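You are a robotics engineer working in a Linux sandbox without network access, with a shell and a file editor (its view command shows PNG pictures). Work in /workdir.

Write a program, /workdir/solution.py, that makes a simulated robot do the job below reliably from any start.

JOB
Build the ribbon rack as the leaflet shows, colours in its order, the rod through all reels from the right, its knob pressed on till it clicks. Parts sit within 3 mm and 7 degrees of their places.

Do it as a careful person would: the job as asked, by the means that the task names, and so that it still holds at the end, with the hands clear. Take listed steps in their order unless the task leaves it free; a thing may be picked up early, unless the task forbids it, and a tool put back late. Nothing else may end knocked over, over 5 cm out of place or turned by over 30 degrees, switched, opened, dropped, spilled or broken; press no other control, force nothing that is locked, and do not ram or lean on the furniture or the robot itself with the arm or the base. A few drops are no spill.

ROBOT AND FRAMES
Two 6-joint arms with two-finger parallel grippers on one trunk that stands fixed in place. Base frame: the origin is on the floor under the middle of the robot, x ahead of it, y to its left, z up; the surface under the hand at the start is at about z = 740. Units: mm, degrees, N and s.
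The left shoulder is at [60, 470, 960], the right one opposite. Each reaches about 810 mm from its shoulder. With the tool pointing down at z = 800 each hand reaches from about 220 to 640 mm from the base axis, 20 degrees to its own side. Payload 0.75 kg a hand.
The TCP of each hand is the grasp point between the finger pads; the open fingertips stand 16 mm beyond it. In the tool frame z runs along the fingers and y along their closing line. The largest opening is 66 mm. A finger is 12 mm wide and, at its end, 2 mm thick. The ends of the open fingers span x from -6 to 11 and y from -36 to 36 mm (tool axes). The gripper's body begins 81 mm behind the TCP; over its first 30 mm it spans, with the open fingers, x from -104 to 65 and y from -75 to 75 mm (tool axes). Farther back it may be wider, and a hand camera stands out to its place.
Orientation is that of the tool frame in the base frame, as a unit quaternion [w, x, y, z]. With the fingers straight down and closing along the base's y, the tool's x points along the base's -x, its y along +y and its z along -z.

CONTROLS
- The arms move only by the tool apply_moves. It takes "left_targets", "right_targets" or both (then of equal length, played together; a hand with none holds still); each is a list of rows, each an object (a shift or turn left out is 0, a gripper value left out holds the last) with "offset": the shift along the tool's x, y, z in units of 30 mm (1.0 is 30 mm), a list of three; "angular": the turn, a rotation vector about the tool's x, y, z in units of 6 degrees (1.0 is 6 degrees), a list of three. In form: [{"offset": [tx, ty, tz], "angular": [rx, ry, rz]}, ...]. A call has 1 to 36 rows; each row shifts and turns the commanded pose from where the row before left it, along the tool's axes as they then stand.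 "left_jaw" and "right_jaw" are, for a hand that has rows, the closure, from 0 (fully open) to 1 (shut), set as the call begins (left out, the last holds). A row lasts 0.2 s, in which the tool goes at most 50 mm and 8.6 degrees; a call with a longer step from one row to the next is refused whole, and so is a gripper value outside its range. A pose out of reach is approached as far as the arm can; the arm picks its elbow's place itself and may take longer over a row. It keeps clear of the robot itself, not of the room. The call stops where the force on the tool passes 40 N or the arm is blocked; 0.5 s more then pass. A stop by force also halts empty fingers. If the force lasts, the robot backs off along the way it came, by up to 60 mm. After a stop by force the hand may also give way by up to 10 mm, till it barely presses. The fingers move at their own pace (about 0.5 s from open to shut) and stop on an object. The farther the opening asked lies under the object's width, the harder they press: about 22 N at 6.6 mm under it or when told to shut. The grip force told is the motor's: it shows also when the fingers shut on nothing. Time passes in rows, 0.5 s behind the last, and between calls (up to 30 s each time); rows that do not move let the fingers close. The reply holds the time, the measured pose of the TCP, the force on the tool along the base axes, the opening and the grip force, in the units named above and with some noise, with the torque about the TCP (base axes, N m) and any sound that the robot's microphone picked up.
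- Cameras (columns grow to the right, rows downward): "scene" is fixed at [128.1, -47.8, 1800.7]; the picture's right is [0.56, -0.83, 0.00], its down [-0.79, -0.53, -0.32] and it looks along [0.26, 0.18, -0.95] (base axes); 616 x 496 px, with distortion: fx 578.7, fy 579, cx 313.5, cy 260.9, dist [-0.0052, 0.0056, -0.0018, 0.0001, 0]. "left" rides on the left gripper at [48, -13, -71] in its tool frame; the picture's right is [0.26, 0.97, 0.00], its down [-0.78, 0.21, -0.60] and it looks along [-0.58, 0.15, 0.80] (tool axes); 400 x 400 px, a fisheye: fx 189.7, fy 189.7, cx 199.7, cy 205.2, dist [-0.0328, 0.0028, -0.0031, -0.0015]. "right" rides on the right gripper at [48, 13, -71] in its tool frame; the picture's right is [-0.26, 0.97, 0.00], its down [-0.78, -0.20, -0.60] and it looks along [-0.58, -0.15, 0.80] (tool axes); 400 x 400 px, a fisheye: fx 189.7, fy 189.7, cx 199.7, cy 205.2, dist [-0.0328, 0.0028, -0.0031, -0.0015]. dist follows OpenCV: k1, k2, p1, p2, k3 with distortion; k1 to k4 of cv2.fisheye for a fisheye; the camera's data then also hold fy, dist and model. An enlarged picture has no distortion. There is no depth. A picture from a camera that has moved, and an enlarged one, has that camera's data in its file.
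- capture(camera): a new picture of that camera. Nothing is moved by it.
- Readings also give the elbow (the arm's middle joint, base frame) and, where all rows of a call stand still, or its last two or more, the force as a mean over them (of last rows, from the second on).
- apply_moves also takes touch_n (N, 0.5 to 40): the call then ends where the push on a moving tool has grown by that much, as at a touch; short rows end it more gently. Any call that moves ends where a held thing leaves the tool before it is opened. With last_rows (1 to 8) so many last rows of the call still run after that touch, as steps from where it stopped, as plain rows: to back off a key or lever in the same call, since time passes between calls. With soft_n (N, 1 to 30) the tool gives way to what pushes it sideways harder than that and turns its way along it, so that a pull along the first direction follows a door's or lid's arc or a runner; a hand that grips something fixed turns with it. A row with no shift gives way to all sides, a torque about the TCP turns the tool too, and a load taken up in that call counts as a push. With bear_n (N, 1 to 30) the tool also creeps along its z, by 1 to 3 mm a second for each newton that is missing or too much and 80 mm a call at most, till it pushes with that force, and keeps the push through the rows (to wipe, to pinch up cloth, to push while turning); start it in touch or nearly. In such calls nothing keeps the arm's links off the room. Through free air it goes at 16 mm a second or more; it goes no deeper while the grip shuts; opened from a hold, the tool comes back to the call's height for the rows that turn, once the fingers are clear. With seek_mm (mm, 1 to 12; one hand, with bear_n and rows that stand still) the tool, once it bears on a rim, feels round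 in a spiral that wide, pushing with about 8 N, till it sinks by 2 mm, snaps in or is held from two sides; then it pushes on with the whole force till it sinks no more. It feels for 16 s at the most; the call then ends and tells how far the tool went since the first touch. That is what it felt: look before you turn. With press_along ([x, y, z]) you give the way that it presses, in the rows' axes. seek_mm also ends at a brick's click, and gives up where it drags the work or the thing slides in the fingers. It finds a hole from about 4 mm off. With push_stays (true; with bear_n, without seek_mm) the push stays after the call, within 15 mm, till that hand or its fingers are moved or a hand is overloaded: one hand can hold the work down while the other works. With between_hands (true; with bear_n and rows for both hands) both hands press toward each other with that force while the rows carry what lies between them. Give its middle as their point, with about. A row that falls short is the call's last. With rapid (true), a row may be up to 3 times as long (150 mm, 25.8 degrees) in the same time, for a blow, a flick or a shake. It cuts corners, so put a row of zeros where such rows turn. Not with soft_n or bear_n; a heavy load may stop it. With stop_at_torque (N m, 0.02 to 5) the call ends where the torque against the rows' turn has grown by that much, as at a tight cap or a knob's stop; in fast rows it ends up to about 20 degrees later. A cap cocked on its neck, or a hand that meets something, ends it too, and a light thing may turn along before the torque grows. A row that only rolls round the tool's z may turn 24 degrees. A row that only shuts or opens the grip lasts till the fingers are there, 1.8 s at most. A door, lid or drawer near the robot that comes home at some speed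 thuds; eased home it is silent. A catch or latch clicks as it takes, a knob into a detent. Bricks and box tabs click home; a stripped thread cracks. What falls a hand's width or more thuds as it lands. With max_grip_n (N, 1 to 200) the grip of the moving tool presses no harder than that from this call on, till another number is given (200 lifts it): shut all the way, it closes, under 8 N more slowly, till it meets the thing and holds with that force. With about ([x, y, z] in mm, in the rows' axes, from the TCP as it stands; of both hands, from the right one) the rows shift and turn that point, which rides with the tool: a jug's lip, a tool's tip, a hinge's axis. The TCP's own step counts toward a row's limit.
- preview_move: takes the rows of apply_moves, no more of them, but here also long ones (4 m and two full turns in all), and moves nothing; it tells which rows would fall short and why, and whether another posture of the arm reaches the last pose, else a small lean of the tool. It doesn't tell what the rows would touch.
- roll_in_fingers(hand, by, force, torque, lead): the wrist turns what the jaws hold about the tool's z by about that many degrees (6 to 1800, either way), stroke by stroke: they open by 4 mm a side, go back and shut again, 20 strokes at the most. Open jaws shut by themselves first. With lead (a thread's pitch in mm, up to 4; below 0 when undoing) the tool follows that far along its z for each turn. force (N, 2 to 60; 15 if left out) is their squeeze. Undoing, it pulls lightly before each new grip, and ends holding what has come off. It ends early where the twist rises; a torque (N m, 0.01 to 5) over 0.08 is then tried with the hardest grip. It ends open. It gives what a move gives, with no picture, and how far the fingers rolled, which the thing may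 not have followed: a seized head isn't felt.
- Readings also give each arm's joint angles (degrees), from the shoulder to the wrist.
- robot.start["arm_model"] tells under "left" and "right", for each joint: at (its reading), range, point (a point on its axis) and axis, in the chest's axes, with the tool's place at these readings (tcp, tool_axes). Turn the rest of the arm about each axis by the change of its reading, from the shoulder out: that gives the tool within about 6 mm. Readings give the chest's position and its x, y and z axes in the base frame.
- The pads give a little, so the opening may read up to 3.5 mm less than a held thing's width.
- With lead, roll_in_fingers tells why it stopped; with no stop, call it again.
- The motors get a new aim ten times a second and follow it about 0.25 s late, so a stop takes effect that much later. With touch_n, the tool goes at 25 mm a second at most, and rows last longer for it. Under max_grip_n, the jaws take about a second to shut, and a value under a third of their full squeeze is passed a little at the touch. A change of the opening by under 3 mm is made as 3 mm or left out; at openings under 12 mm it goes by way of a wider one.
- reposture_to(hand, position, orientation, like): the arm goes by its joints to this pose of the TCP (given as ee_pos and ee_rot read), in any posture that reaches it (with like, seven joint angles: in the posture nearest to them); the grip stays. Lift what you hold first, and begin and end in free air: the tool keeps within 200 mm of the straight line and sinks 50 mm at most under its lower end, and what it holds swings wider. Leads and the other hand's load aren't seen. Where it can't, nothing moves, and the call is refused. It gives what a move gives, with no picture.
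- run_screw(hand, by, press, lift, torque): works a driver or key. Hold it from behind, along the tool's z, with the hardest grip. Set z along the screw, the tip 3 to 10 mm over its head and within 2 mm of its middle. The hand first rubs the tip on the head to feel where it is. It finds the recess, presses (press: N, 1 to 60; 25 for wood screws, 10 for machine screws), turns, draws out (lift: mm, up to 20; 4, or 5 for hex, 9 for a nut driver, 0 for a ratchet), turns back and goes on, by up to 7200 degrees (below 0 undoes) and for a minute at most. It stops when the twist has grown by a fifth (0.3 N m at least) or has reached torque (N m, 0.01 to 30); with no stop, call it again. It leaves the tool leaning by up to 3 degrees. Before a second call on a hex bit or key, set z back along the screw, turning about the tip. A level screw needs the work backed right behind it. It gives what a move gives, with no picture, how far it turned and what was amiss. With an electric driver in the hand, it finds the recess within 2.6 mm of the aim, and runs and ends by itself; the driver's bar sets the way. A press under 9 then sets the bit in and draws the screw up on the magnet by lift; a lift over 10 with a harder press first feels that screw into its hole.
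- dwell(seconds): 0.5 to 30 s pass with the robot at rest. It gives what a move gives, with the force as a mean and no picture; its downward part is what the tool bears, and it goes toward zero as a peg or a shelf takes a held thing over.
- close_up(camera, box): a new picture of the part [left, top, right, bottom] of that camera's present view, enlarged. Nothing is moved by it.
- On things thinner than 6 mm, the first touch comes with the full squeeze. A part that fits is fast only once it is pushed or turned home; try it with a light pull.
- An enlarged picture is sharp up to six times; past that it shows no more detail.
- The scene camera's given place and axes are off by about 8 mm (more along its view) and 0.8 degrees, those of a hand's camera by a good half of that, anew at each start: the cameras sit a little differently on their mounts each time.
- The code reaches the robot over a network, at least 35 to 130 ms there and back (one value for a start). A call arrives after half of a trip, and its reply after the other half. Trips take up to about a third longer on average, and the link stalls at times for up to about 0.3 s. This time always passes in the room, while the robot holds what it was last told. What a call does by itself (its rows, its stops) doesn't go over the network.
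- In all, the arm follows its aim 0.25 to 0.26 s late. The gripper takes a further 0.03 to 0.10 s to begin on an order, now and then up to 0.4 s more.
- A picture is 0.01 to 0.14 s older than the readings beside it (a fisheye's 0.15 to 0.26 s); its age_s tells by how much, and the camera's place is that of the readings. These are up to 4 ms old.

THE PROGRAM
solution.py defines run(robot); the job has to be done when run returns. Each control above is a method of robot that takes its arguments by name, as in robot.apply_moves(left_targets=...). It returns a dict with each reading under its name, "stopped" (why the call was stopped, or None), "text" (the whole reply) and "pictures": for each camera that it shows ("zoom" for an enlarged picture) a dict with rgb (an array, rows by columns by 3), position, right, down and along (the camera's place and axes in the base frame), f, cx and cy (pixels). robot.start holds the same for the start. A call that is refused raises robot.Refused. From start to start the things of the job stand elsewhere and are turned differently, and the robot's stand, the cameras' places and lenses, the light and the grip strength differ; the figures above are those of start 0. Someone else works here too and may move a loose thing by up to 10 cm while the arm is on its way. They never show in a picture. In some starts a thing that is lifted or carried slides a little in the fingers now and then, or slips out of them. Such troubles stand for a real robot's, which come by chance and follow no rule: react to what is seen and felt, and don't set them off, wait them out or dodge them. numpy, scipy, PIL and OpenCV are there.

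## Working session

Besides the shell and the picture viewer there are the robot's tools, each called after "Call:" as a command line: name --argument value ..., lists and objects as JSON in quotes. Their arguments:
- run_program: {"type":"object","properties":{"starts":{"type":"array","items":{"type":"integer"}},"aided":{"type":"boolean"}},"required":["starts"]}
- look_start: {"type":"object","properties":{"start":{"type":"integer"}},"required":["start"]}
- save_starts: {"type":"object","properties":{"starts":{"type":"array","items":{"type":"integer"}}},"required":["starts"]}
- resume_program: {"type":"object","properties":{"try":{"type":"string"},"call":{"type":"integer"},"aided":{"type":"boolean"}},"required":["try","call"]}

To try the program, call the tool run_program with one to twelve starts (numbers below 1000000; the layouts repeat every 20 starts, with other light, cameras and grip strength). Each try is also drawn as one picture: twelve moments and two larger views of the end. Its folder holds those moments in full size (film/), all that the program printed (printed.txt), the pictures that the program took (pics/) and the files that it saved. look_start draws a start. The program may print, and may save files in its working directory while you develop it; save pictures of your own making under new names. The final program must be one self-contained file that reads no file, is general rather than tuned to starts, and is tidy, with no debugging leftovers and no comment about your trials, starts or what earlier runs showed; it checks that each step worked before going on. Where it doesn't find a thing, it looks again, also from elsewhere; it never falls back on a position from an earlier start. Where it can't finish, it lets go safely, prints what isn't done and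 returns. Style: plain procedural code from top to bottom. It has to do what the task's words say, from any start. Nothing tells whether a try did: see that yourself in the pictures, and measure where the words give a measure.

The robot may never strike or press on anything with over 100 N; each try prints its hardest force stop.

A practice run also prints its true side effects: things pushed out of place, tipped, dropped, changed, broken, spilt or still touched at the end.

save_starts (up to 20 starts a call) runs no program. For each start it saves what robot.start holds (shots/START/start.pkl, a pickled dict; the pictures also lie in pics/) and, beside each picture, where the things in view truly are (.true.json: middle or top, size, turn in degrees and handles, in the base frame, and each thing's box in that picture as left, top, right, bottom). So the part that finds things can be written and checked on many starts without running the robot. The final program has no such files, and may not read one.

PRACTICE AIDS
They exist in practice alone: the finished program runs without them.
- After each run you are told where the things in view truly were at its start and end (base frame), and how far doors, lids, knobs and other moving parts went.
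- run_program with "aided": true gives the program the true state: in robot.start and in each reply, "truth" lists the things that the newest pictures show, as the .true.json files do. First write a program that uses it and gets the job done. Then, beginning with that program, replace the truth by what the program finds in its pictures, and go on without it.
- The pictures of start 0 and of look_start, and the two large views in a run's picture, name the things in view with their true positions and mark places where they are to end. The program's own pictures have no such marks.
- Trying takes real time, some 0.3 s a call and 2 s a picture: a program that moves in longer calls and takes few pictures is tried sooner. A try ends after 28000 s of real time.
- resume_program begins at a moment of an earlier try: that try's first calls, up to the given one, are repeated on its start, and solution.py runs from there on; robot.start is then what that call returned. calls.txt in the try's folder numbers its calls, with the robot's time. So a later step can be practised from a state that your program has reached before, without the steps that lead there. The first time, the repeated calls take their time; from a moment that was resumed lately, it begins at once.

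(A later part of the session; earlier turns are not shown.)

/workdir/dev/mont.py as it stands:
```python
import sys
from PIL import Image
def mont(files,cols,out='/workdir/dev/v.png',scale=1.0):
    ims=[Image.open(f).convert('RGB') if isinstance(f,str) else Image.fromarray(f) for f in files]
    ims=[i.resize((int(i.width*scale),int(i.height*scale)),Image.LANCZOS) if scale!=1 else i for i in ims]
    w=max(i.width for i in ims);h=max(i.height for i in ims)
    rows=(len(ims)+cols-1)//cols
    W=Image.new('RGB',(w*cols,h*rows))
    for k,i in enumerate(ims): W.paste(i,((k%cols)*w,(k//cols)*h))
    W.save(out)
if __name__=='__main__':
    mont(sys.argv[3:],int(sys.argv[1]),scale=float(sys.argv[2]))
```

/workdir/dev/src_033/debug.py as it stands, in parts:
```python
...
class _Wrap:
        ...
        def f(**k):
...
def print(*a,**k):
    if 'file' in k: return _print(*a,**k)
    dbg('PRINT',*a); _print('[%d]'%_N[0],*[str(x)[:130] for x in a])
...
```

View /workdir/dev/v.png

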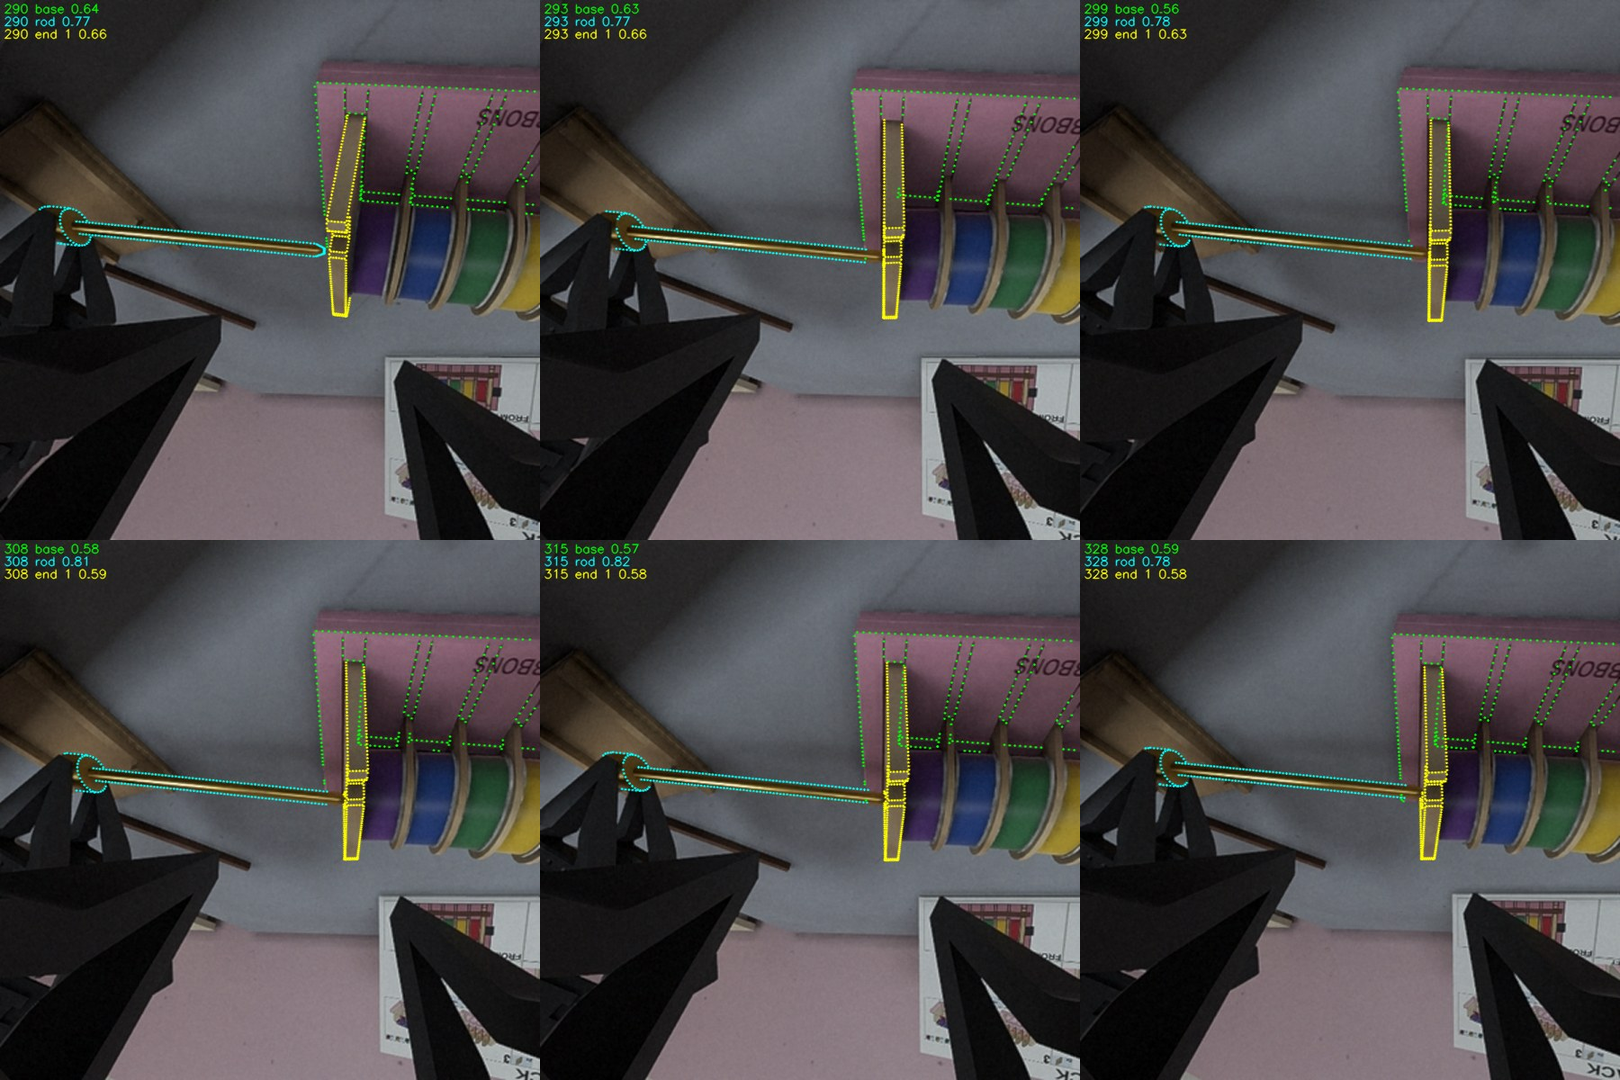

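```bash
cd /workdir/dev; python3 lg.py 034_start231 384 425 'WORK|PRINT|STEP|settle|travel|move' | cut -c1-200 | head -60; sed -n 1,200p src/find.py | grep -n "def " ; grep -n "def watch" -A42 src/*.py | cut -d- -f3- | head -80
```

```text
384 move right at [259.8 -361. 845.8] miss [0.7 -0.2 0.5] F [-0.8, 1.2, -1.8] w 22.2
384 STEP threading the rod
385 travel right at [229.8 -369.8 813.9] miss [0.3 -0.8 -0.3] room 58 w 22.2 2.5s
386 travel left at [224.3 -146.5 933.7] miss [1.2 0.5 -1.3] room 15 w 66.0 2.5s
387 WORK rod [210.4 -0.8 11.4 -23.9 -0.2 0.5]
388 move right at [237.7 -354.1 803.] miss [0.5 0.8 -0.1] F [-0.8, -0.4, 0.6] w 22.2
389 WORK rod [193.0 -0.5 0.1 -23.9 0.4 1.3]
390 travel left at [225. -145. 930.6] miss [0.5 -1.0 1.8] room 15 w 66.0 1.9s
391 WORK rod [192.4 -0.1 -0.5 -23.8 0.4 1.3]
392 settle right True 1 from [-2.0 4.0 -1.6] [-0.1 -0.6 -1.2] to [-0.1 -0.6 0.8] [0.1 0.0 0.1]
393 move right at [244.7 -338. 802.6] miss [1.9 3.1 1.0] F [-4.0, -5.2, 1.2] w 22.2
394 WORK rod [175.5 -0.8 -0.5 -23.9 0.2 -0.1]
395 move right at [249.7 -327.4 800.9] miss [4.2 6.2 1.8] F [-6.0, -9.5, 2.0] w 22.2
396 WORK rod [174.2 -0.4 -2.3 -24.1 1.1 0.6]
397 move right at [241.7 -342.8 803.3] miss [0.5 -0.9 0.1] F [1.9, 0.7, -3.1] w 22.2
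398 WORK rod [190.7 -0.6 0.1 -23.9 0.2 0.1]
399 settle right True 1 from [-0.2 0.8 -2.9] [-0.0 -0.2 -0.0] to [-1.8 0.4 -0.6] [0.3 0.1 0.0]
400 move right at [249.9 -328.6 800.2] miss [0.7 3.0 1.0] F [-4.0, -6.2, 0.9] w 22.2
401 WORK rod [175.4 0.2 -3.2 -24.0 0.3 0.1]
402 move right at [253.9 -318.1 798.3] miss [4.1 6.7 2.5] F [-6.2, -10.0, 1.4] w 22.2
403 WORK rod [175.3 -4.7 -4.8 -24.1 1.4 -0.8]
404 move right at [251. -335. 803.] miss [0.2 -0.2 0.3] F [2.0, 0.3, -3.4] w 22.2
405 WORK rod [191.4 0.4 -0.6 -23.9 0.0 0.1]
409 settle right True 4 from [-0.9 -0.0 2.8] [-0.0 -0.0 -0.1] to [-0.2 -0.1 -0.3] [0.1 -0.1 -0.0]
410 move right at [258.1 -319.8 805.1] miss [0.8 3.1 1.0] F [-4.7, -5.1, 0.9] w 22.2
411 WORK rod [175.4 -0.3 1.8 -24.1 0.1 -0.3]
412 move right at [264.5 -309.4 800.3] miss [2.3 6.6 2.4] F [-6.4, -9.4, 1.8] w 22.2
413 WORK rod [175.3 -2.6 -3.0 -24.2 1.4 -1.3]
414 move right at [260.2 -325.3 802.9] miss [-0.0 -0.7 0.6] F [2.3, 0.1, -2.5] w 22.2
415 WORK rod [190.7 1.0 -0.6 -23.8 0.5 0.4]
417 settle right True 2 from [-0.2 2.5 -2.3] [-0.2 -0.6 -0.3] to [-0.8 0.9 0.5] [0.1 -0.3 -0.4]
418 move right at [268.7 -309.3 802.3] miss [0.7 1.1 0.2] F [-2.6, -2.3, -0.7] w 21.9
419 WORK rod [173.7 1.7 -1.4 -24.1 -0.3 -0.8]
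420 move right at [274.1 -293.7 802.6] miss [0.4 0.5 -0.4] F [-1.3, -1.4, 0.1] w 21.9
421 WORK rod [157.0 0.1 -1.4 -24.2 -0.0 -0.7]
422 travel left at [341.3 41.1 906.2] miss [0.4 -0.8 -0.7] room 22 w 66.0 9.8s
424 move right at [285.7 -270.6 803.5] miss [-0.3 1.0 0.6] F [-2.3, -1.4, -0.6] w 21.9
21:def stable_lies(kind, step):
27:def tumbled_lies(kind):
36:def against_table(view, back):
44:def likeness(layers, colours):
53:def relief(w, but=None):
67:def map_at(chart, points):
73:def uncovered(view, back, bodies):
84:def unknown_edges(w, camera, view):
96:def cut_like(old, view):
104:def clues_to(w, camera, view, name, colours):
124:def probes(view, shape, T, count=48):
142:def mean_under(view, seen, image, *layer):
151:def rating(clues, shape, lie, places):
164:def colour_over(clues, spots, rise, image):
168:def likely_poses(clues, heights, shape, skin, lies, spots):
183:def blotches(clues, heights, size, places):
194:def unsteady(heights, body, T):
src/grip.py:97:def watch(w, hand, point, direction, also=(), distances=(135, 170)):
    """Takes a hand's camera to where it sees a point most nearly along a direction."""
    poses = [T for distance in distances for T in viewpoints(w, hand, point, distance, also)]
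    if not poses:
        raise Trouble("the %s hand has no place to look from" % hand)
    travel(w, hand, max(poses, key=lambda T: unit(point - apply(T, w["mount"][hand][:3, 3])) @ unit(direction)), 66)


def calibrate(w, hand):
    """Learns a hand's errors from its own fingers and from a large thing seen in several postures."""
    for name in ("base", "stand", "rest", "cradle"):
        poses, used = viewpoints(w, hand, where(w, name)[:3, 3] + 15 * EZ) if name in w["things"] else [], []
        if len(poses) > 5:
            break
    else:
        raise Trouble("the %s hand has nothing to take its bearings from" % hand)
    believe(w, hand + " joints", np.zeros(6), JOINT_ERRORS)
    fingers = False
    for _ in range(4):
        wrists = [joints_for(hand, T)[0][3:] * [1.5, 2, 0.7] for T in poses]
        k = int(np.argmax([min((np.linalg.norm(q - u) for u in used), default=0) for q in wrists]))
        travel(w, hand, poses[k], 66, margin=30)
        used.append(wrists[k])
        tips = apply(where(w, hand), box_corners((0, 10), (-36, 36), (-15, 16)))
        fingers = fingers or observe(w, hand, snap(w, hand, tips, 0.08), hand, 0.62 - 0.06 * len(used))
        expect(w, hand, corners_of(w, name), [name], 0.12)
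    if not fingers:
        raise Trouble("the %s camera does not show the fingers" % hand)
    w["calibrated"].append(hand)


def ready(w, hand):
    """Gets the other hand out of the way. Tells whether this hand's errors were learnt before; if not, learns them."""
    park(w, other_hand(hand))
    if hand in w["calibrated"]:
        return True
    calibrate(w, hand)
    return False


def firm(w, hand, thickness):
    return max(1.0, thickness - 6) < opening(w, hand) < thickness + 4
```

```bash
cd /workdir/dev; cat > firsthole.py <<'EOF'
import glob,re,sys
for d in sorted(glob.glob('/workdir/runs/03[1-4]_start*')):
    L=open(d+'/log.txt').read().split('\n'); on=False; out=[]; trav=[]
    for l in L:
        if 'STEP' in l: on='threading' in l
        if not on: continue
        if 'travel left' in l: trav.append(re.search(r'at \[([^\]]*)\]',l)[1].split())
        m=re.search(r'WORK rod \[([^\]]*)\]',l)
        if m:
            v=[float(x) for x in m[1].split()]
            if v[0]<183: out.append('%.0f(%.1f,%.1f)'%tuple(v[:3]))
    import numpy as np
    t=np.array(trav[:2],float) if len(trav)>1 else None
    print(d[-12:], 'views apart %.0f'%np.linalg.norm(t[0]-t[1]) if t is not None else '', ' '.join(out[-7:]), len(out))
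EOF
python3 firsthole.py
```

```text
031_start132 views apart 615 172(0.9,-1.2) 160(0.4,-1.5) 2
031_start133 views apart 556 172(-0.0,0.6) 158(-0.1,-1.2) 2
031_start134   0
031_start135 views apart 595 175(-1.1,-1.0) 159(0.0,-1.6) 2
031_start136 views apart 612 172(0.6,-1.3) 158(1.2,-1.5) 2
031_start137 views apart 601 173(-0.3,0.9) 158(-0.6,-0.7) 2
031_start138   0
031_start139   0
031_start140 views apart 606 173(0.2,0.2) 158(1.0,-0.6) 2
031_start142 views apart 635 173(-1.3,-0.2) 158(-0.3,-1.4) 2
031_start143 views apart 615 172(0.4,-0.3) 158(0.1,-0.5) 2
031_start149   0
032_start138   0
033_start202 views apart 632 174(-0.8,0.1) 159(-1.3,-0.6) 2
033_start207 views apart 629 173(-2.7,-1.3) 158(0.3,-0.6) 2
033_start212 views apart 614 171(0.7,-1.1) 157(1.5,-0.4) 2
033_start213 views apart 558 172(0.3,-1.2) 157(0.8,-1.8) 173(-0.5,-1.3) 159(0.7,-1.7) 4
033_start214 views apart 626 172(0.8,-0.3) 158(-0.2,-0.5) 2
033_start215 views apart 616 173(1.4,-0.7) 160(0.4,-1.7) 2
033_start216 views apart 607 173(-0.0,-1.1) 157(2.1,-2.2) 2
033_start217 views apart 590 177(3.3,-2.5) 176(0.8,-5.0) 172(0.0,-3.6) 159(0.1,-3.9) 4
033_start218 views apart 610 174(0.2,-0.5) 158(1.6,-2.0) 2
033_start219 views apart 630 172(0.6,-1.5) 158(0.7,-1.2) 2
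033_start238 views apart 631 175(0.3,-1.1) 160(0.4,-1.7) 2
033_start239 views apart 626 172(0.7,-0.3) 158(0.7,-1.1) 2
034_start220 views apart 427 173(-0.6,-0.3) 159(1.0,-0.8) 2
034_start221 views apart 643 173(1.1,-0.5) 159(0.1,-1.0) 2
034_start223 views apart 621 173(0.5,-0.8) 159(0.4,-1.4) 2
034_start224 views apart 613 173(1.1,-1.4) 159(0.4,-1.5) 2
034_start225 views apart 636 173(-0.0,-0.7) 158(-0.5,-0.8) 2
034_start226 views apart 645 175(0.6,-0.7) 159(0.6,-1.2) 2
034_start228 views apart 614 172(0.2,-1.3) 158(0.4,-1.7) 2
034_start229 views apart 633 174(-0.0,-1.1) 159(0.5,-1.9) 2
034_start230 views apart 619 173(-0.3,-0.6) 158(-0.2,-0.6) 2
034_start231 views apart 674 174(-0.4,-2.3) 175(0.2,-3.2) 175(-4.8,-4.8) 175(-0.4,1.9) 175(-2.6,-3.1) 174(1.8,-1.5) 157(0.1,-1.5) 20
034_start242 views apart 634 174(-0.4,-0.2) 158(0.0,-1.1) 2
034_start247 views apart 640 173(0.0,-2.1) 159(-0.6,-1.6) 2
```

```bash
cd /workdir/dev; cat src/site.py; sed -n 60,96p src/grip.py; grep -h SITE ../runs/034_start231/log.txt; for d in ../runs/03[34]_start*; do echo -n "${d: -12} "; grep SITE $d/log.txt | tail -1 | cut -c1-150; done
```

```text
# ---------------------------------------------------------------- a place to build in

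# The poses that a hand has to reach over the rack, each with others that would do instead.
RACK_WORK = [("left", [grip_at((x, 0, z), 90, tilt) for tilt in (33, 50)]) for x in END_X for z in (72, 120)]
RACK_WORK += [("left", [shift(x, ROD_Y, 122) @ turn(EX, roll) @ grip_at((0, 0, 0), 0, tilt) for roll in (15, 30)])
              for x, tilt in ((62, 15), (0, 10), (-62, 0))]
RACK_WORK += [("right", [shift(x, ROD_Y, 65) @ turn(EX, roll) @ grip_at((0, 0, 0), 180, 25) for roll in (0, -20)])
              for x in (95, 300)]
RACK_WORK += [("left", [grip_at((-110, ROD_Y, 80), 180, -50)]), ("right", [grip_at((0, NOTCH_Y, 120), 180, 20)])]


def flat_pose(x, y, yaw):
    return shift(x, y, TABLE) @ turn(EZ, yaw)


def choose_site(w):
    """A pose for the base where both hands can work on it, clear of the small parts if that can be had."""
    now = where(w, "base")
    grid = np.array([(now[0, 3], now[1, 3], yaw_of(now))] + [
        (x, y, yaw) for x in range(270, 500, 10) for y in range(-140, 150, 10) for yaw in range(-135, -65, 5)])
    c, s = np.cos(np.radians(grid[:, 2:])), np.sin(np.radians(grid[:, 2:]))

    def placed(points):
        points = np.asarray(points, float)
        return np.stack([grid[:, :1] + c * points[:, 0] - s * points[:, 1],
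                         grid[:, 1:2] + s * points[:, 0] + c * points[:, 1], TABLE + points[:, 2] + 0 * c], axis=2)

    def distance(name):
        points = apply(where(w, name), body_of(name)["skin"][::3])
        dx, dy = points[:, 0] - grid[:, :1], points[:, 1] - grid[:, 1:2]
        x, y = c * dx + s * dy, c * dy - s * dx
        return np.maximum(np.abs(x) - 100, np.abs(y) - 58).min(axis=1)

    def least(rooms):
        best = [np.max([np.minimum(room, most) for room, most in zip(ways, (28, 9))], axis=0) for ways in rooms]
        return np.min(best, axis=0)

    def worth(room):
        return room - 3 * np.maximum(9 - room, 0)

    room = least([ARM_REACH - np.linalg.norm(placed([apply(T, -HAND * EZ) for T in poses]) - SHOULDER[hand], axis=2).T
                  for hand, poses in RACK_WORK])
    free = np.min([distance(name) for name in ("stand", "cradle", "rest", "rod", "leaflet")], axis=0)
    clutter = 10 * (distance("knob") < 20) + 14 * (distance("bar") < 20)
    inside = map_at(w["table"], placed(level_frame((-100, 100), (-58, 58), 0))).min(axis=1)
    lever = np.abs((grid[:, :2] - SHOULDER["left"][:2]) * np.hstack([s, -c])).sum(axis=1)
    far = np.linalg.norm(grid[:, :2] - now[:2, 3], axis=1)
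    score = 0.5 * np.minimum(free, 30) - 4 * np.maximum(15 - free, 0) - 20 * np.maximum(10 - free, 0) - clutter
    score -= 30 * (inside == 0) + 0.15 * np.maximum(lever - 480, 0) + 0.01 * far
    score[0] += 10 + clutter[0]
    best = (-np.inf, 0)
    for k in np.argsort(-score - worth(room)):
        if score[k] + worth(room[k]) < best[0]:
            break
        left = least([[leeway(hand, flat_pose(*grid[k]) @ T) for T in poses] for hand, poses in RACK_WORK])
        best = max(best, (score[k] + worth(left), k))
    return flat_pose(*grid[best[1]])


def remaining(T, site):
    return np.linalg.norm(T[:2, 3] - site[:2, 3]) + abs(wrap(yaw_of(T) - yaw_of(site)))


def base_way(w, hand, grip, site, others):
    """The poses through which a grip slides the base as near to its site as it can."""
    now = where(w, "base")
    start, end = np.array([*now[:2, 3], yaw_of(now)]), np.array([*site[:2, 3], yaw_of(site)])
    end[2] = start[2] + wrap(end[2] - start[2])
    spins = (0, -360 * np.sign(end[2] - start[2])) if abs(end[2] - start[2]) > 120 else (0,)
    asides = sorted(((dx, dy) for dx in (0, -30, 30, -60, 60) for dy in (0, -35, 35, -70, -105)), key=np.linalg.norm)
    ways = [[end]] + [[(*end[:2] + aside, start[2]), (*end[:2] + aside, end[2] + spin), end + (0, 0, spin)]
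                      for aside in asides for spin in spins]
    near, best = min(gap([(BODIES["base"], T)], others, 13) - 1 for T in (now, site)), [now]
    for way in ways:
        stops, poses = np.array([start] + way), []
        for a, b in zip(stops, stops[1:]):
            n = int(max(np.linalg.norm(b[:2] - a[:2]) / 10, abs(b[2] - a[2]) / 5)) + 1
            poses += [flat_pose(*(a + (b - a) * k / n)) for k in range(1, n + 1)]
        for k, T in enumerate(poses):
            if room_at(hand, T @ grip) < 4 or gap([(BODIES["base"], T)] + gripper(T @ grip, 42), others, 13) < near:
                break
            if remaining(T, site) < remaining(best[-1], site):
                best = poses[:k + 1]
        if remaining(best[-1], site) < 1:
            break
    return best


def plan_base_move(w, site, but=()):
    """How far from the site the base is left, the hand, its grip across a pair of ribs, and the way."""
    now, others, plans = where(w, "base"), standing(w, ("base",) + but), []
    for x in (0, 31, -31, 62, -62):
        for tilt in (10, 20, 0, -10, 30, -20, 38, -30):
            for hand in SIDE:
                for yaw in (0, 180):
                    height = BASE_TOP + 5.2 * abs(np.sin(np.radians(tilt)))
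                    grip = shift(x, ROD_Y, height) @ tool_turn(yaw, tilt) @ shift(-PINCH[0], 0, -16)
                    room = min(room_at(hand, raised(now @ grip, z)) for z in (0, 45))
                    if room > 8 and gap(gripper(now @ grip, 58), others) > 10:
                        poses = base_way(w, hand, grip, site, others)
                        plans.append((remaining(poses[-1], site), hand, grip, poses))
                        if plans[-1][0] < 1:
                            return plans[-1]
        if len(plans) > 5:
            break
    return min(plans, key=lambda plan: plan[0], default=(np.inf, None, None, None))


def slide_base(w, hand, grip, poses):
    """The base is too heavy to be carried far out, so the hand only takes some of its weight."""
    grasp(w, hand, "base", raised(grip, -0.5), (3, 2, 1))
    grip = inv(w["value"]["base"])
    follow(w, hand, [raised(T, 8) @ grip for T in [where(w, "base")] + poses + poses[-1:]])
    check_grip(w, hand)
    reached = flat_pose(*where(w, "base")[:2, 3], yaw_of(where(w, "base")))
    move(w, hand, [reached @ grip], 30)
    release(w, hand, reached)
    move(w, hand, [lifted(hand, where(w, hand), 70)], 100, 66)
    expect(w, hand, corners_of(w, "base"), ["base"], 0.12)


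def lay_base(w):
    """Brings the base to where both hands reach it, with its front towards the robot."""
    for _ in range(10):
        site = choose_site(w)
        far = remaining(where(w, "base"), site)
        if far < 9:
            return
        left, hand, grip, poses = plan_base_move(w, site)
        if left > max(far / 3, 10):
            left, hand, grip, poses = plan_base_move(w, site, ("knob", "bar"))
        if left > far - 5:
            print("No hand can bring the base to a better place.")
            return
        swept = [(BODIES["base"], T) for T in poses[::3] + [poses[-1], site]]
        in_way = [name for name in SEAT if w["parent"][name] in SIDE]
        in_way += [name for name in ("knob", "bar") if gap([(body_of(name), where(w, name))], swept) < 10]
        if in_way:
            shift_part(w, in_way[0], swept)
        elif ready(w, hand):
            slide_base(w, hand, grip, poses)
    raise Trouble("the base did not get to its place")
            return view
        jostle(w, names[0], 6, 2)
    raise lost(w, names[seen.index(False)])


def blocking(w, hand, T):
    """The share of the table that an arm hides from the scene camera."""
    joints = np.vstack([chain(hand, joints_for(hand, T)[0])[1][1:4], T[:3, 3]])
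    eye = where(w, "scene camera")[:3, 3]
    arm, rays = np.linspace(joints[:-1], joints[1:], 6).reshape(-1, 3) - eye, WORKTOP[::37] - eye
    return np.mean(np.linalg.norm(np.cross(rays[:, None], arm), axis=2).min(axis=1) < 75 * np.linalg.norm(rays, axis=1))


def park(w, hand):
    """Takes a hand out of the way, unless it holds the rod."""
    outer = shift(215, 530 * SIDE[hand], 1060) @ tool_turn(20 * SIDE[hand], 0)
    inner = shift(110, 270 * SIDE[hand], 1060) @ tool_turn(-70 * SIDE[hand], 0)
    goal = inner if blocking(w, hand, inner) < blocking(w, hand, outer) - 0.12 else outer
    if held(w, hand) != "rod" and np.linalg.norm((where(w, hand) - goal)[:3, 3]) > 60:
        travel(w, hand, goal, None if held(w, hand) else 66)


def stand_clear(w):
    for hand in SIDE:
        park(w, hand)


def viewpoints(w, hand, point, distance=125, also=()):
    """Free tool poses from which a hand's camera sees a point, the plainest postures first."""
    others = in_the_way(w, hand) + list(also)
    poses = [shift(*point) @ tool_turn(yaw, tilt) @ shift(-15, 0, -distance)
             for yaw in range(-180, 180, 20) for tilt in (-20, 0, 20, 40)]
    poses = [T for T in poses if min(room_at(hand, T), room_at(hand, raised(T, 30))) > 8]
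    poses = [T for T in poses if gap(load_of(w, hand, T, 66), others) >= 30]
    return sorted(poses, key=lambda T: np.abs(joints_for(hand, T)[0] - [0, 0, 0, 0, 1.2, 0])[3:].sum())


[30] SITE (array([ 350., -100.]), np.float64(-115.0)) now [ 451.19 -269.43] -85.09636621395985
[54] SITE (array([ 350., -100.]), np.float64(-115.0)) now [ 451.91 -274.57] -85.24842902033285
[64] SITE (array([ 350., -100.]), np.float64(-115.0)) now [ 346.62 -104.74] -114.58730221136992
033_start202 [67] SITE (array([381.03,  -4.17]), np.float64(-103.27848992841304)) now [381.03  -4.17] -103.27848992841304
033_start207 [112] SITE (array([315.46, -36.89]), np.float64(-99.30114725662968)) now [315.46 -36.89] -99.30114725662966
033_start212 [52] SITE (array([454.29,  37.78]), np.float64(-96.06538158399158)) now [454.29  37.78] -96.06538158399158
033_start213 [73] SITE (array([367.53,  94.8 ]), np.float64(-84.78289689721107)) now [367.53  94.8 ] -84.78289689721107
033_start214 [89] SITE (array([390.54, -18.21]), np.float64(-105.81398022173587)) now [390.54 -18.21] -105.81398022173587
033_start215 [50] SITE (array([455.18,  35.63]), np.float64(-95.20307549265812)) now [455.18  35.63] -95.20307549265812
033_start216 [50] SITE (array([363.44, -12.06]), np.float64(-96.46038622937337)) now [363.44 -12.06] -96.46038622937337
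033_start217 [78] SITE (array([445.39,  49.19]), np.float64(-93.7333033857288)) now [445.39  49.19] -93.7333033857288
033_start218 [159] SITE (array([497.18,  21.72]), np.float64(-98.35886949113)) now [497.18  21.72] -98.35886949113
033_start219 [59] SITE (array([396.7 , -15.32]), np.float64(-105.51193281953287)) now [396.7  -15.32] -105.51193281953287
033_start238 [71] SITE (array([487.75,  -2.59]), np.float64(-99.53362623798299)) now [487.75  -2.59] -99.53362623798299
033_start239 [50] SITE (array([405.29, -19.24]), np.float64(-104.82139377857332)) now [405.29 -19.24] -104.82139377857331
034_start220 [107] SITE (array([429.84,  49.96]), np.float64(-100.86408520141055)) now [429.84  49.96] -100.86408520141053
034_start221 [50] SITE (array([329.25, -26.33]), np.float64(-103.608268568788)) now [329.25 -26.33] -103.608268568788
034_start223 [50] SITE (array([453.9 ,  34.17]), np.float64(-96.89226145660349)) now [453.9   34.17] -96.89226145660349
034_start224 [50] SITE (array([463.66,  31.74]), np.float64(-95.86802746322142)) now [463.66  31.74] -95.86802746322142
034_start225 [106] SITE (array([403.12, -18.02]), np.float64(-105.21692398806476)) now [403.12 -18.02] -105.21692398806476
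034_start226 [106] SITE (array([369.01, -16.74]), np.float64(-101.22178201402394)) now [369.01 -16.74] -101.22178201402394
034_start228 [53] SITE (array([448.23,  30.61]), np.float64(-97.88090452684985)) now [448.23  30.61] -97.88090452684985
034_start229 [52] SITE (array([378.32, -16.84]), np.float64(-106.3351324372878)) now [378.32 -16.84] -106.3351324372878
034_start230 [50] SITE (array([455.64,  21.24]), np.float64(-103.34770576569761)) now [455.64  21.24] -103.34770576569761
034_start231 [64] SITE (array([ 350., -100.]), np.float64(-115.0)) now [ 346.62 -104.74] -114.58730221136992
034_start242 [63] SITE (array([380.16,  -6.52]), np.float64(-103.58184586418051)) now [380.16  -6.52] -103.58184586418051
034_start247 [78] SITE (array([320., -40.]), np.float64(-100.0)) now [319.21 -46.78] -97.95394267056858
```

```bash
cd /workdir/runs/034_start231; ls pics | grep -v json | tr '\n' ' ' | cut -c1-3000; echo; ls film; cd /workdir/dev; sed -n 1,59p src/grip.py; grep -n "rod" src/parts.py; python3 lg.py 034_start231 270 286 | cut -c1-160
```

```text
000_left.png 000_right.png 000_scene.png 006_zoom.png 007_zoom.png 008_zoom.png 010_zoom.png 011_zoom.png 012_zoom.png 013_zoom.png 015_zoom.png 016_zoom.png 018_zoom.png 019_zoom.png 020_zoom.png 022_zoom.png 023_zoom.png 024_zoom.png 026_zoom.png 027_zoom.png 028_zoom.png 029_zoom.png 031_zoom.png 032_zoom.png 033_zoom.png 034_zoom.png 035_zoom.png 037_zoom.png 038_zoom.png 041_zoom.png 042_zoom.png 044_zoom.png 047_zoom.png 051_zoom.png 054_zoom.png 056_zoom.png 061_zoom.png 069_zoom.png 071_zoom.png 074_zoom.png 081_zoom.png 085_zoom.png 087_zoom.png 092_zoom.png 094_zoom.png 101_zoom.png 105_zoom.png 106_zoom.png 109_zoom.png 113_zoom.png 115_zoom.png 119_zoom.png 121_zoom.png 125_zoom.png 128_zoom.png 134_zoom.png 138_zoom.png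 141_zoom.png 143_zoom.png 148_zoom.png 150_zoom.png 156_zoom.png 160_zoom.png 162_zoom.png 166_zoom.png 169_zoom.png 171_zoom.png 174_zoom.png 177_zoom.png 180_zoom.png 184_zoom.png 186_zoom.png 191_zoom.png 194_zoom.png 196_zoom.png 201_zoom.png 203_zoom.png 208_zoom.png 212_zoom.png 214_zoom.png 219_zoom.png 221_zoom.png 225_zoom.png 230_zoom.png 233_zoom.png 236_zoom.png 240_zoom.png 242_zoom.png 244_zoom.png 250_zoom.png 253_zoom.png 255_zoom.png 260_zoom.png 262_zoom.png 266_zoom.png 271_zoom.png 274_zoom.png 276_zoom.png 284_zoom.png 286_zoom.png 289_zoom.png 295_zoom.png 298_zoom.png 300_zoom.png 304_zoom.png 306_zoom.png 308_zoom.png 314_zoom.png 318_zoom.png 320_zoom.png 327_zoom.png 329_zoom.png 331_zoom.png 334_zoom.png 336_zoom.png 340_zoom.png 342_zoom.png 350_zoom.png 352_zoom.png 357_zoom.png 359_zoom.png 364_zoom.png 366_zoom.png 370_zoom.png 378_zoom.png 380_zoom.png 382_zoom.png 386_zoom.png 388_zoom.png 394_zoom.png 396_zoom.png 401_zoom.png 404_zoom.png 410_zoom.png 412_zoom.png 418_zoom.png 420_zoom.png 424_zoom.png 432_zoom.png 434_zoom.png 436_zoom.png 439_zoom.png 441_zoom.png 443_zoom.png 446_zoom.png 448_zoom.png 450_zoom.png 456_zoom.png 458_zoom.png 460_zoom.png 465_zoom.png 467_zoom.png 469_zoom.png 471_zoom.png 473_zoom.png 475_zoom.png 477_zoom.png 479_zoom.png 480_zoom.png 483_zoom.png 490_zoom.png 495_zoom.png 496_zoom.png 497_zoom.png 499_zoom.png 501_zoom.png 506_zoom.png 508_zoom.png 513_zoom.png 515_zoom.png 519_zoom.png 522_zoom.png 524_zoom.png 527_zoom.png 541_zoom.png 546_zoom.png 550_zoom.png 553_zoom.png 558_zoom.png 560_zoom.png 566_zoom.png 567_zoom.png 569_zoom.png 570_zoom.png 575_zoom.png 576_zoom.png 580_zoom.png 

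00_0s.png
01_39s.png
02_71s.png
03_112s.png
04_142s.png
05_213s.png
06_265s.png
07_370s.png
08_458s.png
09_630s.png
10_743s.png
11_832s.png


# ---------------------------------------------------------------- gripping
# A grip is the tool's pose in the frame of a thing. A span is the thing's thickness between the
# fingers, and how far they open to take it.

SPANS = {"base": (42, 58), "end": (9, 25), "divider": (4, 20), "reel": (55, 66), "rod": (24, 42), "knob": (24, 44),
         "bar": (12, 25)}
EDGEWISE = {"end": (7.5, 14.5), "divider": (60, 66)}
SHAFT = (8, 22)
GRIP_SLIP = spread_of([0.8, 0.2, 0.8], [0.6, 2.5, 0.6])
ROLLS = [turn(EX, a) for a in range(0, 360, 10)]
FLIPS = [shift(), turn(EZ, 180)]
SYMMETRY = {"end": [shift()], "divider": FLIPS, "rod": ROLLS, "knob": ROLLS,
            "reel": [F @ R for F in FLIPS for R in ROLLS], "bar": [F @ R for F in FLIPS for R in ROLLS[::9]]}


def tool_turn(yaw, tilt):
    """The tool pointing down and then tipped towards yaw; the camera is on the side it is tipped away from."""
    return turn(EZ, yaw) @ turn(EY, 180 - tilt)


def grip_at(point, yaw, tilt):
    return shift(*point) @ tool_turn(yaw, tilt) @ shift(*-PINCH)


def span(name, grip):
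    kind = kind_of(name)
    if kind == "rod" and apply(grip, PINCH)[0] < -12:
        return SHAFT
    return EDGEWISE[kind] if kind in EDGEWISE and abs(grip[0, 1]) < 0.7 else SPANS[kind]


def above(T, mm):
    """A tool pose backed off from what lies between its fingers, as nearly upwards as they allow."""
    up = EZ - T[2, 1] * T[:3, 1]
    return pose(mm * unit(up - (1 - np.linalg.norm(up)) * T[:3, 2])) @ T


def lost(w, name):
    """Notes that a thing has to be looked for, and returns the trouble to raise."""
    forget(w, name)
    w["lost"].append(name)
    return Trouble("the %s is not where it was" % name)


def look(w, hand, points, names, margin=0.08):
    """Takes a picture of some points and tells which of the things named it shows."""
    view = snap(w, hand, points, margin)
    return [observe(w, hand, view, name) for name in names]


def expect(w, hand, points, names, margin=0.08):
    """Takes a picture that has to show the last thing named; the first, which bears the others, may have slid.
    Else the first that it lacks is lost."""
    view = snap(w, hand, points, margin)
    for least in (0.35, 0.45):
        seen = [observe(w, hand, view, name, least) for name in names]
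        if seen[-1]:
27:        "rod": shift(84.5, ROD_Y, ROD_Z), "knob": shift(-95, ROD_Y, ROD_Z),
89:def rod_shape():
169:          "rod": rod_shape(), "knob": knob_shape(), "bar": bar_shape(), "stand": stand_shape(),
270 move left at [325.2 -158.3 824.9] miss [0.9 -0.2 0.9] F [0.8, -0.9, 0.4] w 56.7
271 move left at [326.1 -158.6 802.2] miss [0.0 0.1 -1.8] F [-0.5, 1.9, 3.6] w 56.7
272 jaw left 66 66.0 0.1
273 move left at [322.6 -151. 859.3] miss [0.0 -0.4 0.7] F [0.7, -0.6, -2.6] w 66.0
274 match left base n 98 m 0.79 odd 0.3 chg [-0.1 -0.0 0.3 -0.0 -0.0 0.0]
274 match left reel 4 n 113 m 0.65 odd 0.5 chg [0.2 -0.0 0.9 0.0 -0.7 0.1]
274 SEAT reel 4 [0.2 -0.0 0.9 -0. -0.7 0.1]
274 STEP threading the rod
275 travel left at [215.8 529.7 1060.9] miss [-0.8 0.2 -0.9] room 76 w 66.0 7.2s
276 GRASP right rod ease 22.6 z [-0.1 0.4 -0.8] y [-0.9 0.1 0.1]
277 travel right at [277.3 -488.8 815.7] miss [0.0 -0.4 -0.3] room 86 w 42.0 5.2s
278 match right rest n 210 m 0.70 odd 1.5 chg [-0.3 1.1 -0.2 0.0 0.2 0.0]
278 match right rod n 196 m 0.69 odd 2.4 chg [-0.3 0.2 -0.5 -0.1 0.2 0.0]
279 move right at [270.1 -488.6 771.] miss [-0.0 0.3 -0.1] F [1.4, -0.6, 1.0] w 42.0
280 match right rest n 121 m 0.70 odd 1.8 chg [-0.7 0.5 0. 0.0 -0.0 -0.0]
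280 match right rod n 186 m 0.67 odd 1.6 chg [-0.5 0.0 -0.0 0.0 0. 0.]
281 settle right True 1 from [-1.8 -0.4 0.9] [-0.0 -0.0 0.1] to [-0.5 -0.5 -0.1] [0.0 -0.0 0.2]
282 jaw right 0 22.2 33.3
283 move right at [269.5 -489. 799.8] miss [-0.1 0.5 0.8] F [1.3, -0.6, -2.8] w 22.2
284 travel right at [231.1 -390.8 812.9] miss [-1.7 -0.0 -0.3] room 55 w 22.2 3.1s
285 travel left at [240.4 -131.1 932.] miss [0.4 0.1 0.3] room 63 w 66.0 9.8s
286 match left base n 188 m 0.64 odd 1.3 chg [1.5 -0.1 0.4 0.2 -0.1 -0.2]
286 match left rod n 204 m 0.78 odd 1.6 chg [0.6 -0.6 -0.4 -0.0 0.0 -0.1]
286 match left end 1 n 220 m 0.64 odd 2.2 chg [-0.3 0.1 0.4 -0.0 -0.1 0.1]
286 WORK rod [214.0 0.5 9.7 -28.2 0.0 -0.2]
```

```bash
cd /workdir/runs/034_start231; ls ov_027* ov_028*; python3 /workdir/dev/mont.py 3 0.8 $(ls ov_0278_r.jpg ov_0280_r.jpg ov_0286_l.jpg 2>/dev/null) film/07_370s.png film/08_458s.png pics/000_scene.png; grep -n "def snap" -A32 /workdir/dev/src/*.py | cut -d- -f3-; grep -n "def observe" -A32 /workdir/dev/src/*.py | cut -d- -f3-; grep -n "def see_held" -A22 /workdir/dev/src/*.py | cut -d- -f3-;  grep -n "def screens" -A22 /workdir/dev/src/*.py | cut -d- -f3-
```

```text
ov_0274_l.jpg
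ov_0278_r.jpg
ov_0280_r.jpg
ov_0286_l.jpg
ov_0288_l.jpg
/workdir/dev/src/belief.py:160:def snap(w, camera, points, margin=0.06):
    """An enlarged picture that covers the points, as far as the camera sees them."""
    lens = w["lens"][camera]
    seen = apply(inv(where(w, camera + " camera")), points)
    slopes = np.clip(seen[:, :2] / np.maximum(seen[:, 2:], 10), -1.1, 1.1)
    height, width = lens["rgb"].shape[:2]
    half = (slopes.max(axis=0) - slopes.min(axis=0)) / 2 + margin
    half = max(half[0] / width, half[1] / height, 0.09 / lens["f"]) * np.array([width, height])
    middle = (slopes.max(axis=0) + slopes.min(axis=0)) / 2
    window = np.clip(middle + half * np.array([[-1, -1], [1, -1], [1, 1], [-1, 1]]), -1.15, 1.15)
    a, b, c, d = project(lens, np.column_stack([window, np.ones(4)]))
    left, top = np.clip([max(a[0], d[0]), max(a[1], b[1])], 0, [width - 30, height - 30])
    right, bottom = np.clip([min(b[0], c[0]), min(c[1], d[1])], [left + 24, top + 24], [width, height])
    reply = w["robot"].close_up(camera=camera, box=[int(left), int(top), int(right), int(bottom)])
    picture = reply["pictures"]["zoom"]
    if camera in SIDE:
        mount = w["mount"][camera]
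        w["mount"][camera] = mount @ small(0.1 * six(inv(w["read"][camera] @ mount) @ camera_pose(picture)))
        take_reading(w, camera, camera_pose(picture) @ inv(w["mount"][camera]))
    return prepare(picture)


def screens(w, camera, but):
    """All that may stand between a camera and a thing."""
    back = inv(where(w, camera + " camera"))
    found = [(shape_of(name), back @ where(w, name), 0.4) for name in w["things"] if name != but]
    return found + [(finger_shape(opening(w, hand)), back @ where(w, hand), 0.8) for hand in SIDE if hand != but]


def match(w, camera, view, name, shape=None, aside=np.inf):
    """Fits a thing, or a hand's fingers, to a picture just taken."""
    J = sensitivity(w, camera + " camera", name)
    spread = J @ w["cov"] @ J.T + FIT_ERROR
/workdir/dev/src/belief.py:198:def observe(w, camera, view, name, least=0.35, shape=None, aside=np.inf):
    """Updates the filter from what a picture just taken shows of a thing. Tells whether it was there."""
    fit = match(w, camera, view, name, shape, aside)
    if fit is None or fit["match"] - 0.002 * fit["odd"] < least:
        return False
    absorb(w, fit["J"], fit["spread"], fit)
    return True

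/workdir/dev/src/debug.py:52:def observe(*a,**k):
    _QUIET[0]=0
    return _observe(*a,**k)
_likely=likely_poses
def likely_poses(*a):
    t=_time.time(); r=_likely(*a); dbg('  likely',len(a[4]),len(a[5]),[(round(float(s),2),T[:3,3].round().tolist(),round(yaw_of(T))) for s,T in sorted(r,key=lambda o:-o[0])[:3]],'%.1fs'%(_time.time()-t)); return r
_find=find
def find(w,name,*a,**k):
    dbg('FIND',name); r=_find(w,name,*a,**k); T=where(w,name); dbg('FOUND',name,T[:3,3].round(1),'yaw %.1f'%yaw_of(T),'up',T[2,:3]); return r
_settle=settle
def settle(w,hand,goal,frame,limits,point=PINCH,*a,**k):
    n=_N[0]; o0=miss(w,hand,goal,point); R=frame[:3,:3].T
    ok=_settle(w,hand,goal,frame,limits,point,*a,**k); o=miss(w,hand,goal,point)
    dbg('  settle',hand,ok,_N[0]-n,'from',R@o0[0],R@np.degrees(o0[1]),'to',R@o[0],R@np.degrees(o[1]))
    return ok
_travel=travel
def travel(w,hand,goal,*a,**k):
    t=_time.time(); _travel(w,hand,goal,*a,**k); o=miss(w,hand,goal,PINCH)
    dbg('  travel',hand,'at',where(w,hand)[:3,3].round(1),'miss',o[0],np.degrees(o[1]),'room %.0f'%room_at(hand,goal),'w',opening(w,hand),'%.1fs'%(_time.time()-t))
_set_jaw=set_jaw
def set_jaw(w,hand,width):
    _set_jaw(w,hand,width); dbg('  jaw',hand,width,opening(w,hand),w['reply'][hand+'_grip_force'])
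_DEG=np.array([1,1,1,57.3,57.3,57.3])
_see_work=see_work
def see_work(w,hand,*a,**k):
    _see_work(w,hand,*a,**k); n=held(w,hand); dbg('  WORK',n,six(inv(SEAT[n])@between(w,'base',n))*_DEG)
_check_seat=check_seat
def check_seat(w,hand,name,*a,**k):
    r=_check_seat(w,hand,name,*a,**k); dbg('  SEAT',name,six(r)*_DEG); return r
_move=move
def move(w,hand,goals,*a,**k):
    _move(w,hand,goals,*a,**k); o=miss(w,hand,goals[-1],PINCH)
    dbg('  move',hand,'at',where(w,hand)[:3,3].round(1),'miss',o[0],np.degrees(o[1]),'F',w['reply'][hand+'_force'],'w',opening(w,hand))
/workdir/dev/src/grip.py:155:def see_held(w, camera, view, name):
    """Finds how a thing now sits in the fingers."""
    for size, least in ((0.5, 0.35 if kind_of(name) == "divider" else 0.45), (8, 0.35), (40, 0.4)):
        loosen(w, name, size * slip_of(w, name))
        if observe(w, camera, view, name, least):
            return
    raise Trouble("the camera does not show the %s in the fingers" % name)


def grasp(w, hand, name, grip, limits=(1.5, 1.2, 1.5), twin=np.eye(4)):
    """Closes a hand on a thing. The twin is the turn, one that leaves the thing looking the same,
    in whose frame the grip is given."""
    thickness, width = span(name, grip)
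    names = [w["parent"][name], name] if w["parent"][name] else [name]

    def goal():
        T = where(w, name) @ twin @ grip
        return raised(T, max(0, -over_table(gripper(T, width)[:4])))

    planned = gap(gripper(goal(), width), standing(w, (name,)), 2)
    travel(w, hand, above(goal(), 45), width)
    expect(w, hand, corners_of(w, name), names, 0.2)
    if gap(gripper(goal(), width), standing(w, (name,))) < planned - 3:
/workdir/dev/src/belief.py:182:def screens(w, camera, but):
    """All that may stand between a camera and a thing."""
    back = inv(where(w, camera + " camera"))
    found = [(shape_of(name), back @ where(w, name), 0.4) for name in w["things"] if name != but]
    return found + [(finger_shape(opening(w, hand)), back @ where(w, hand), 0.8) for hand in SIDE if hand != but]


def match(w, camera, view, name, shape=None, aside=np.inf):
    """Fits a thing, or a hand's fingers, to a picture just taken."""
    J = sensitivity(w, camera + " camera", name)
    spread = J @ w["cov"] @ J.T + FIT_ERROR
    shape = shape or (finger_shape(opening(w, name)) if name in SIDE else shape_of(name))
    fit = fit_shape(view, shape, between(w, camera + " camera", name), spread, screens(w, camera, name), aside)
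    return fit and dict(fit, J=J, spread=spread)


def observe(w, camera, view, name, least=0.35, shape=None, aside=np.inf):
    """Updates the filter from what a picture just taken shows of a thing. Tells whether it was there."""
    fit = match(w, camera, view, name, shape, aside)
    if fit is None or fit["match"] - 0.002 * fit["odd"] < least:
        return False
    absorb(w, fit["J"], fit["spread"], fit)
    return True
```

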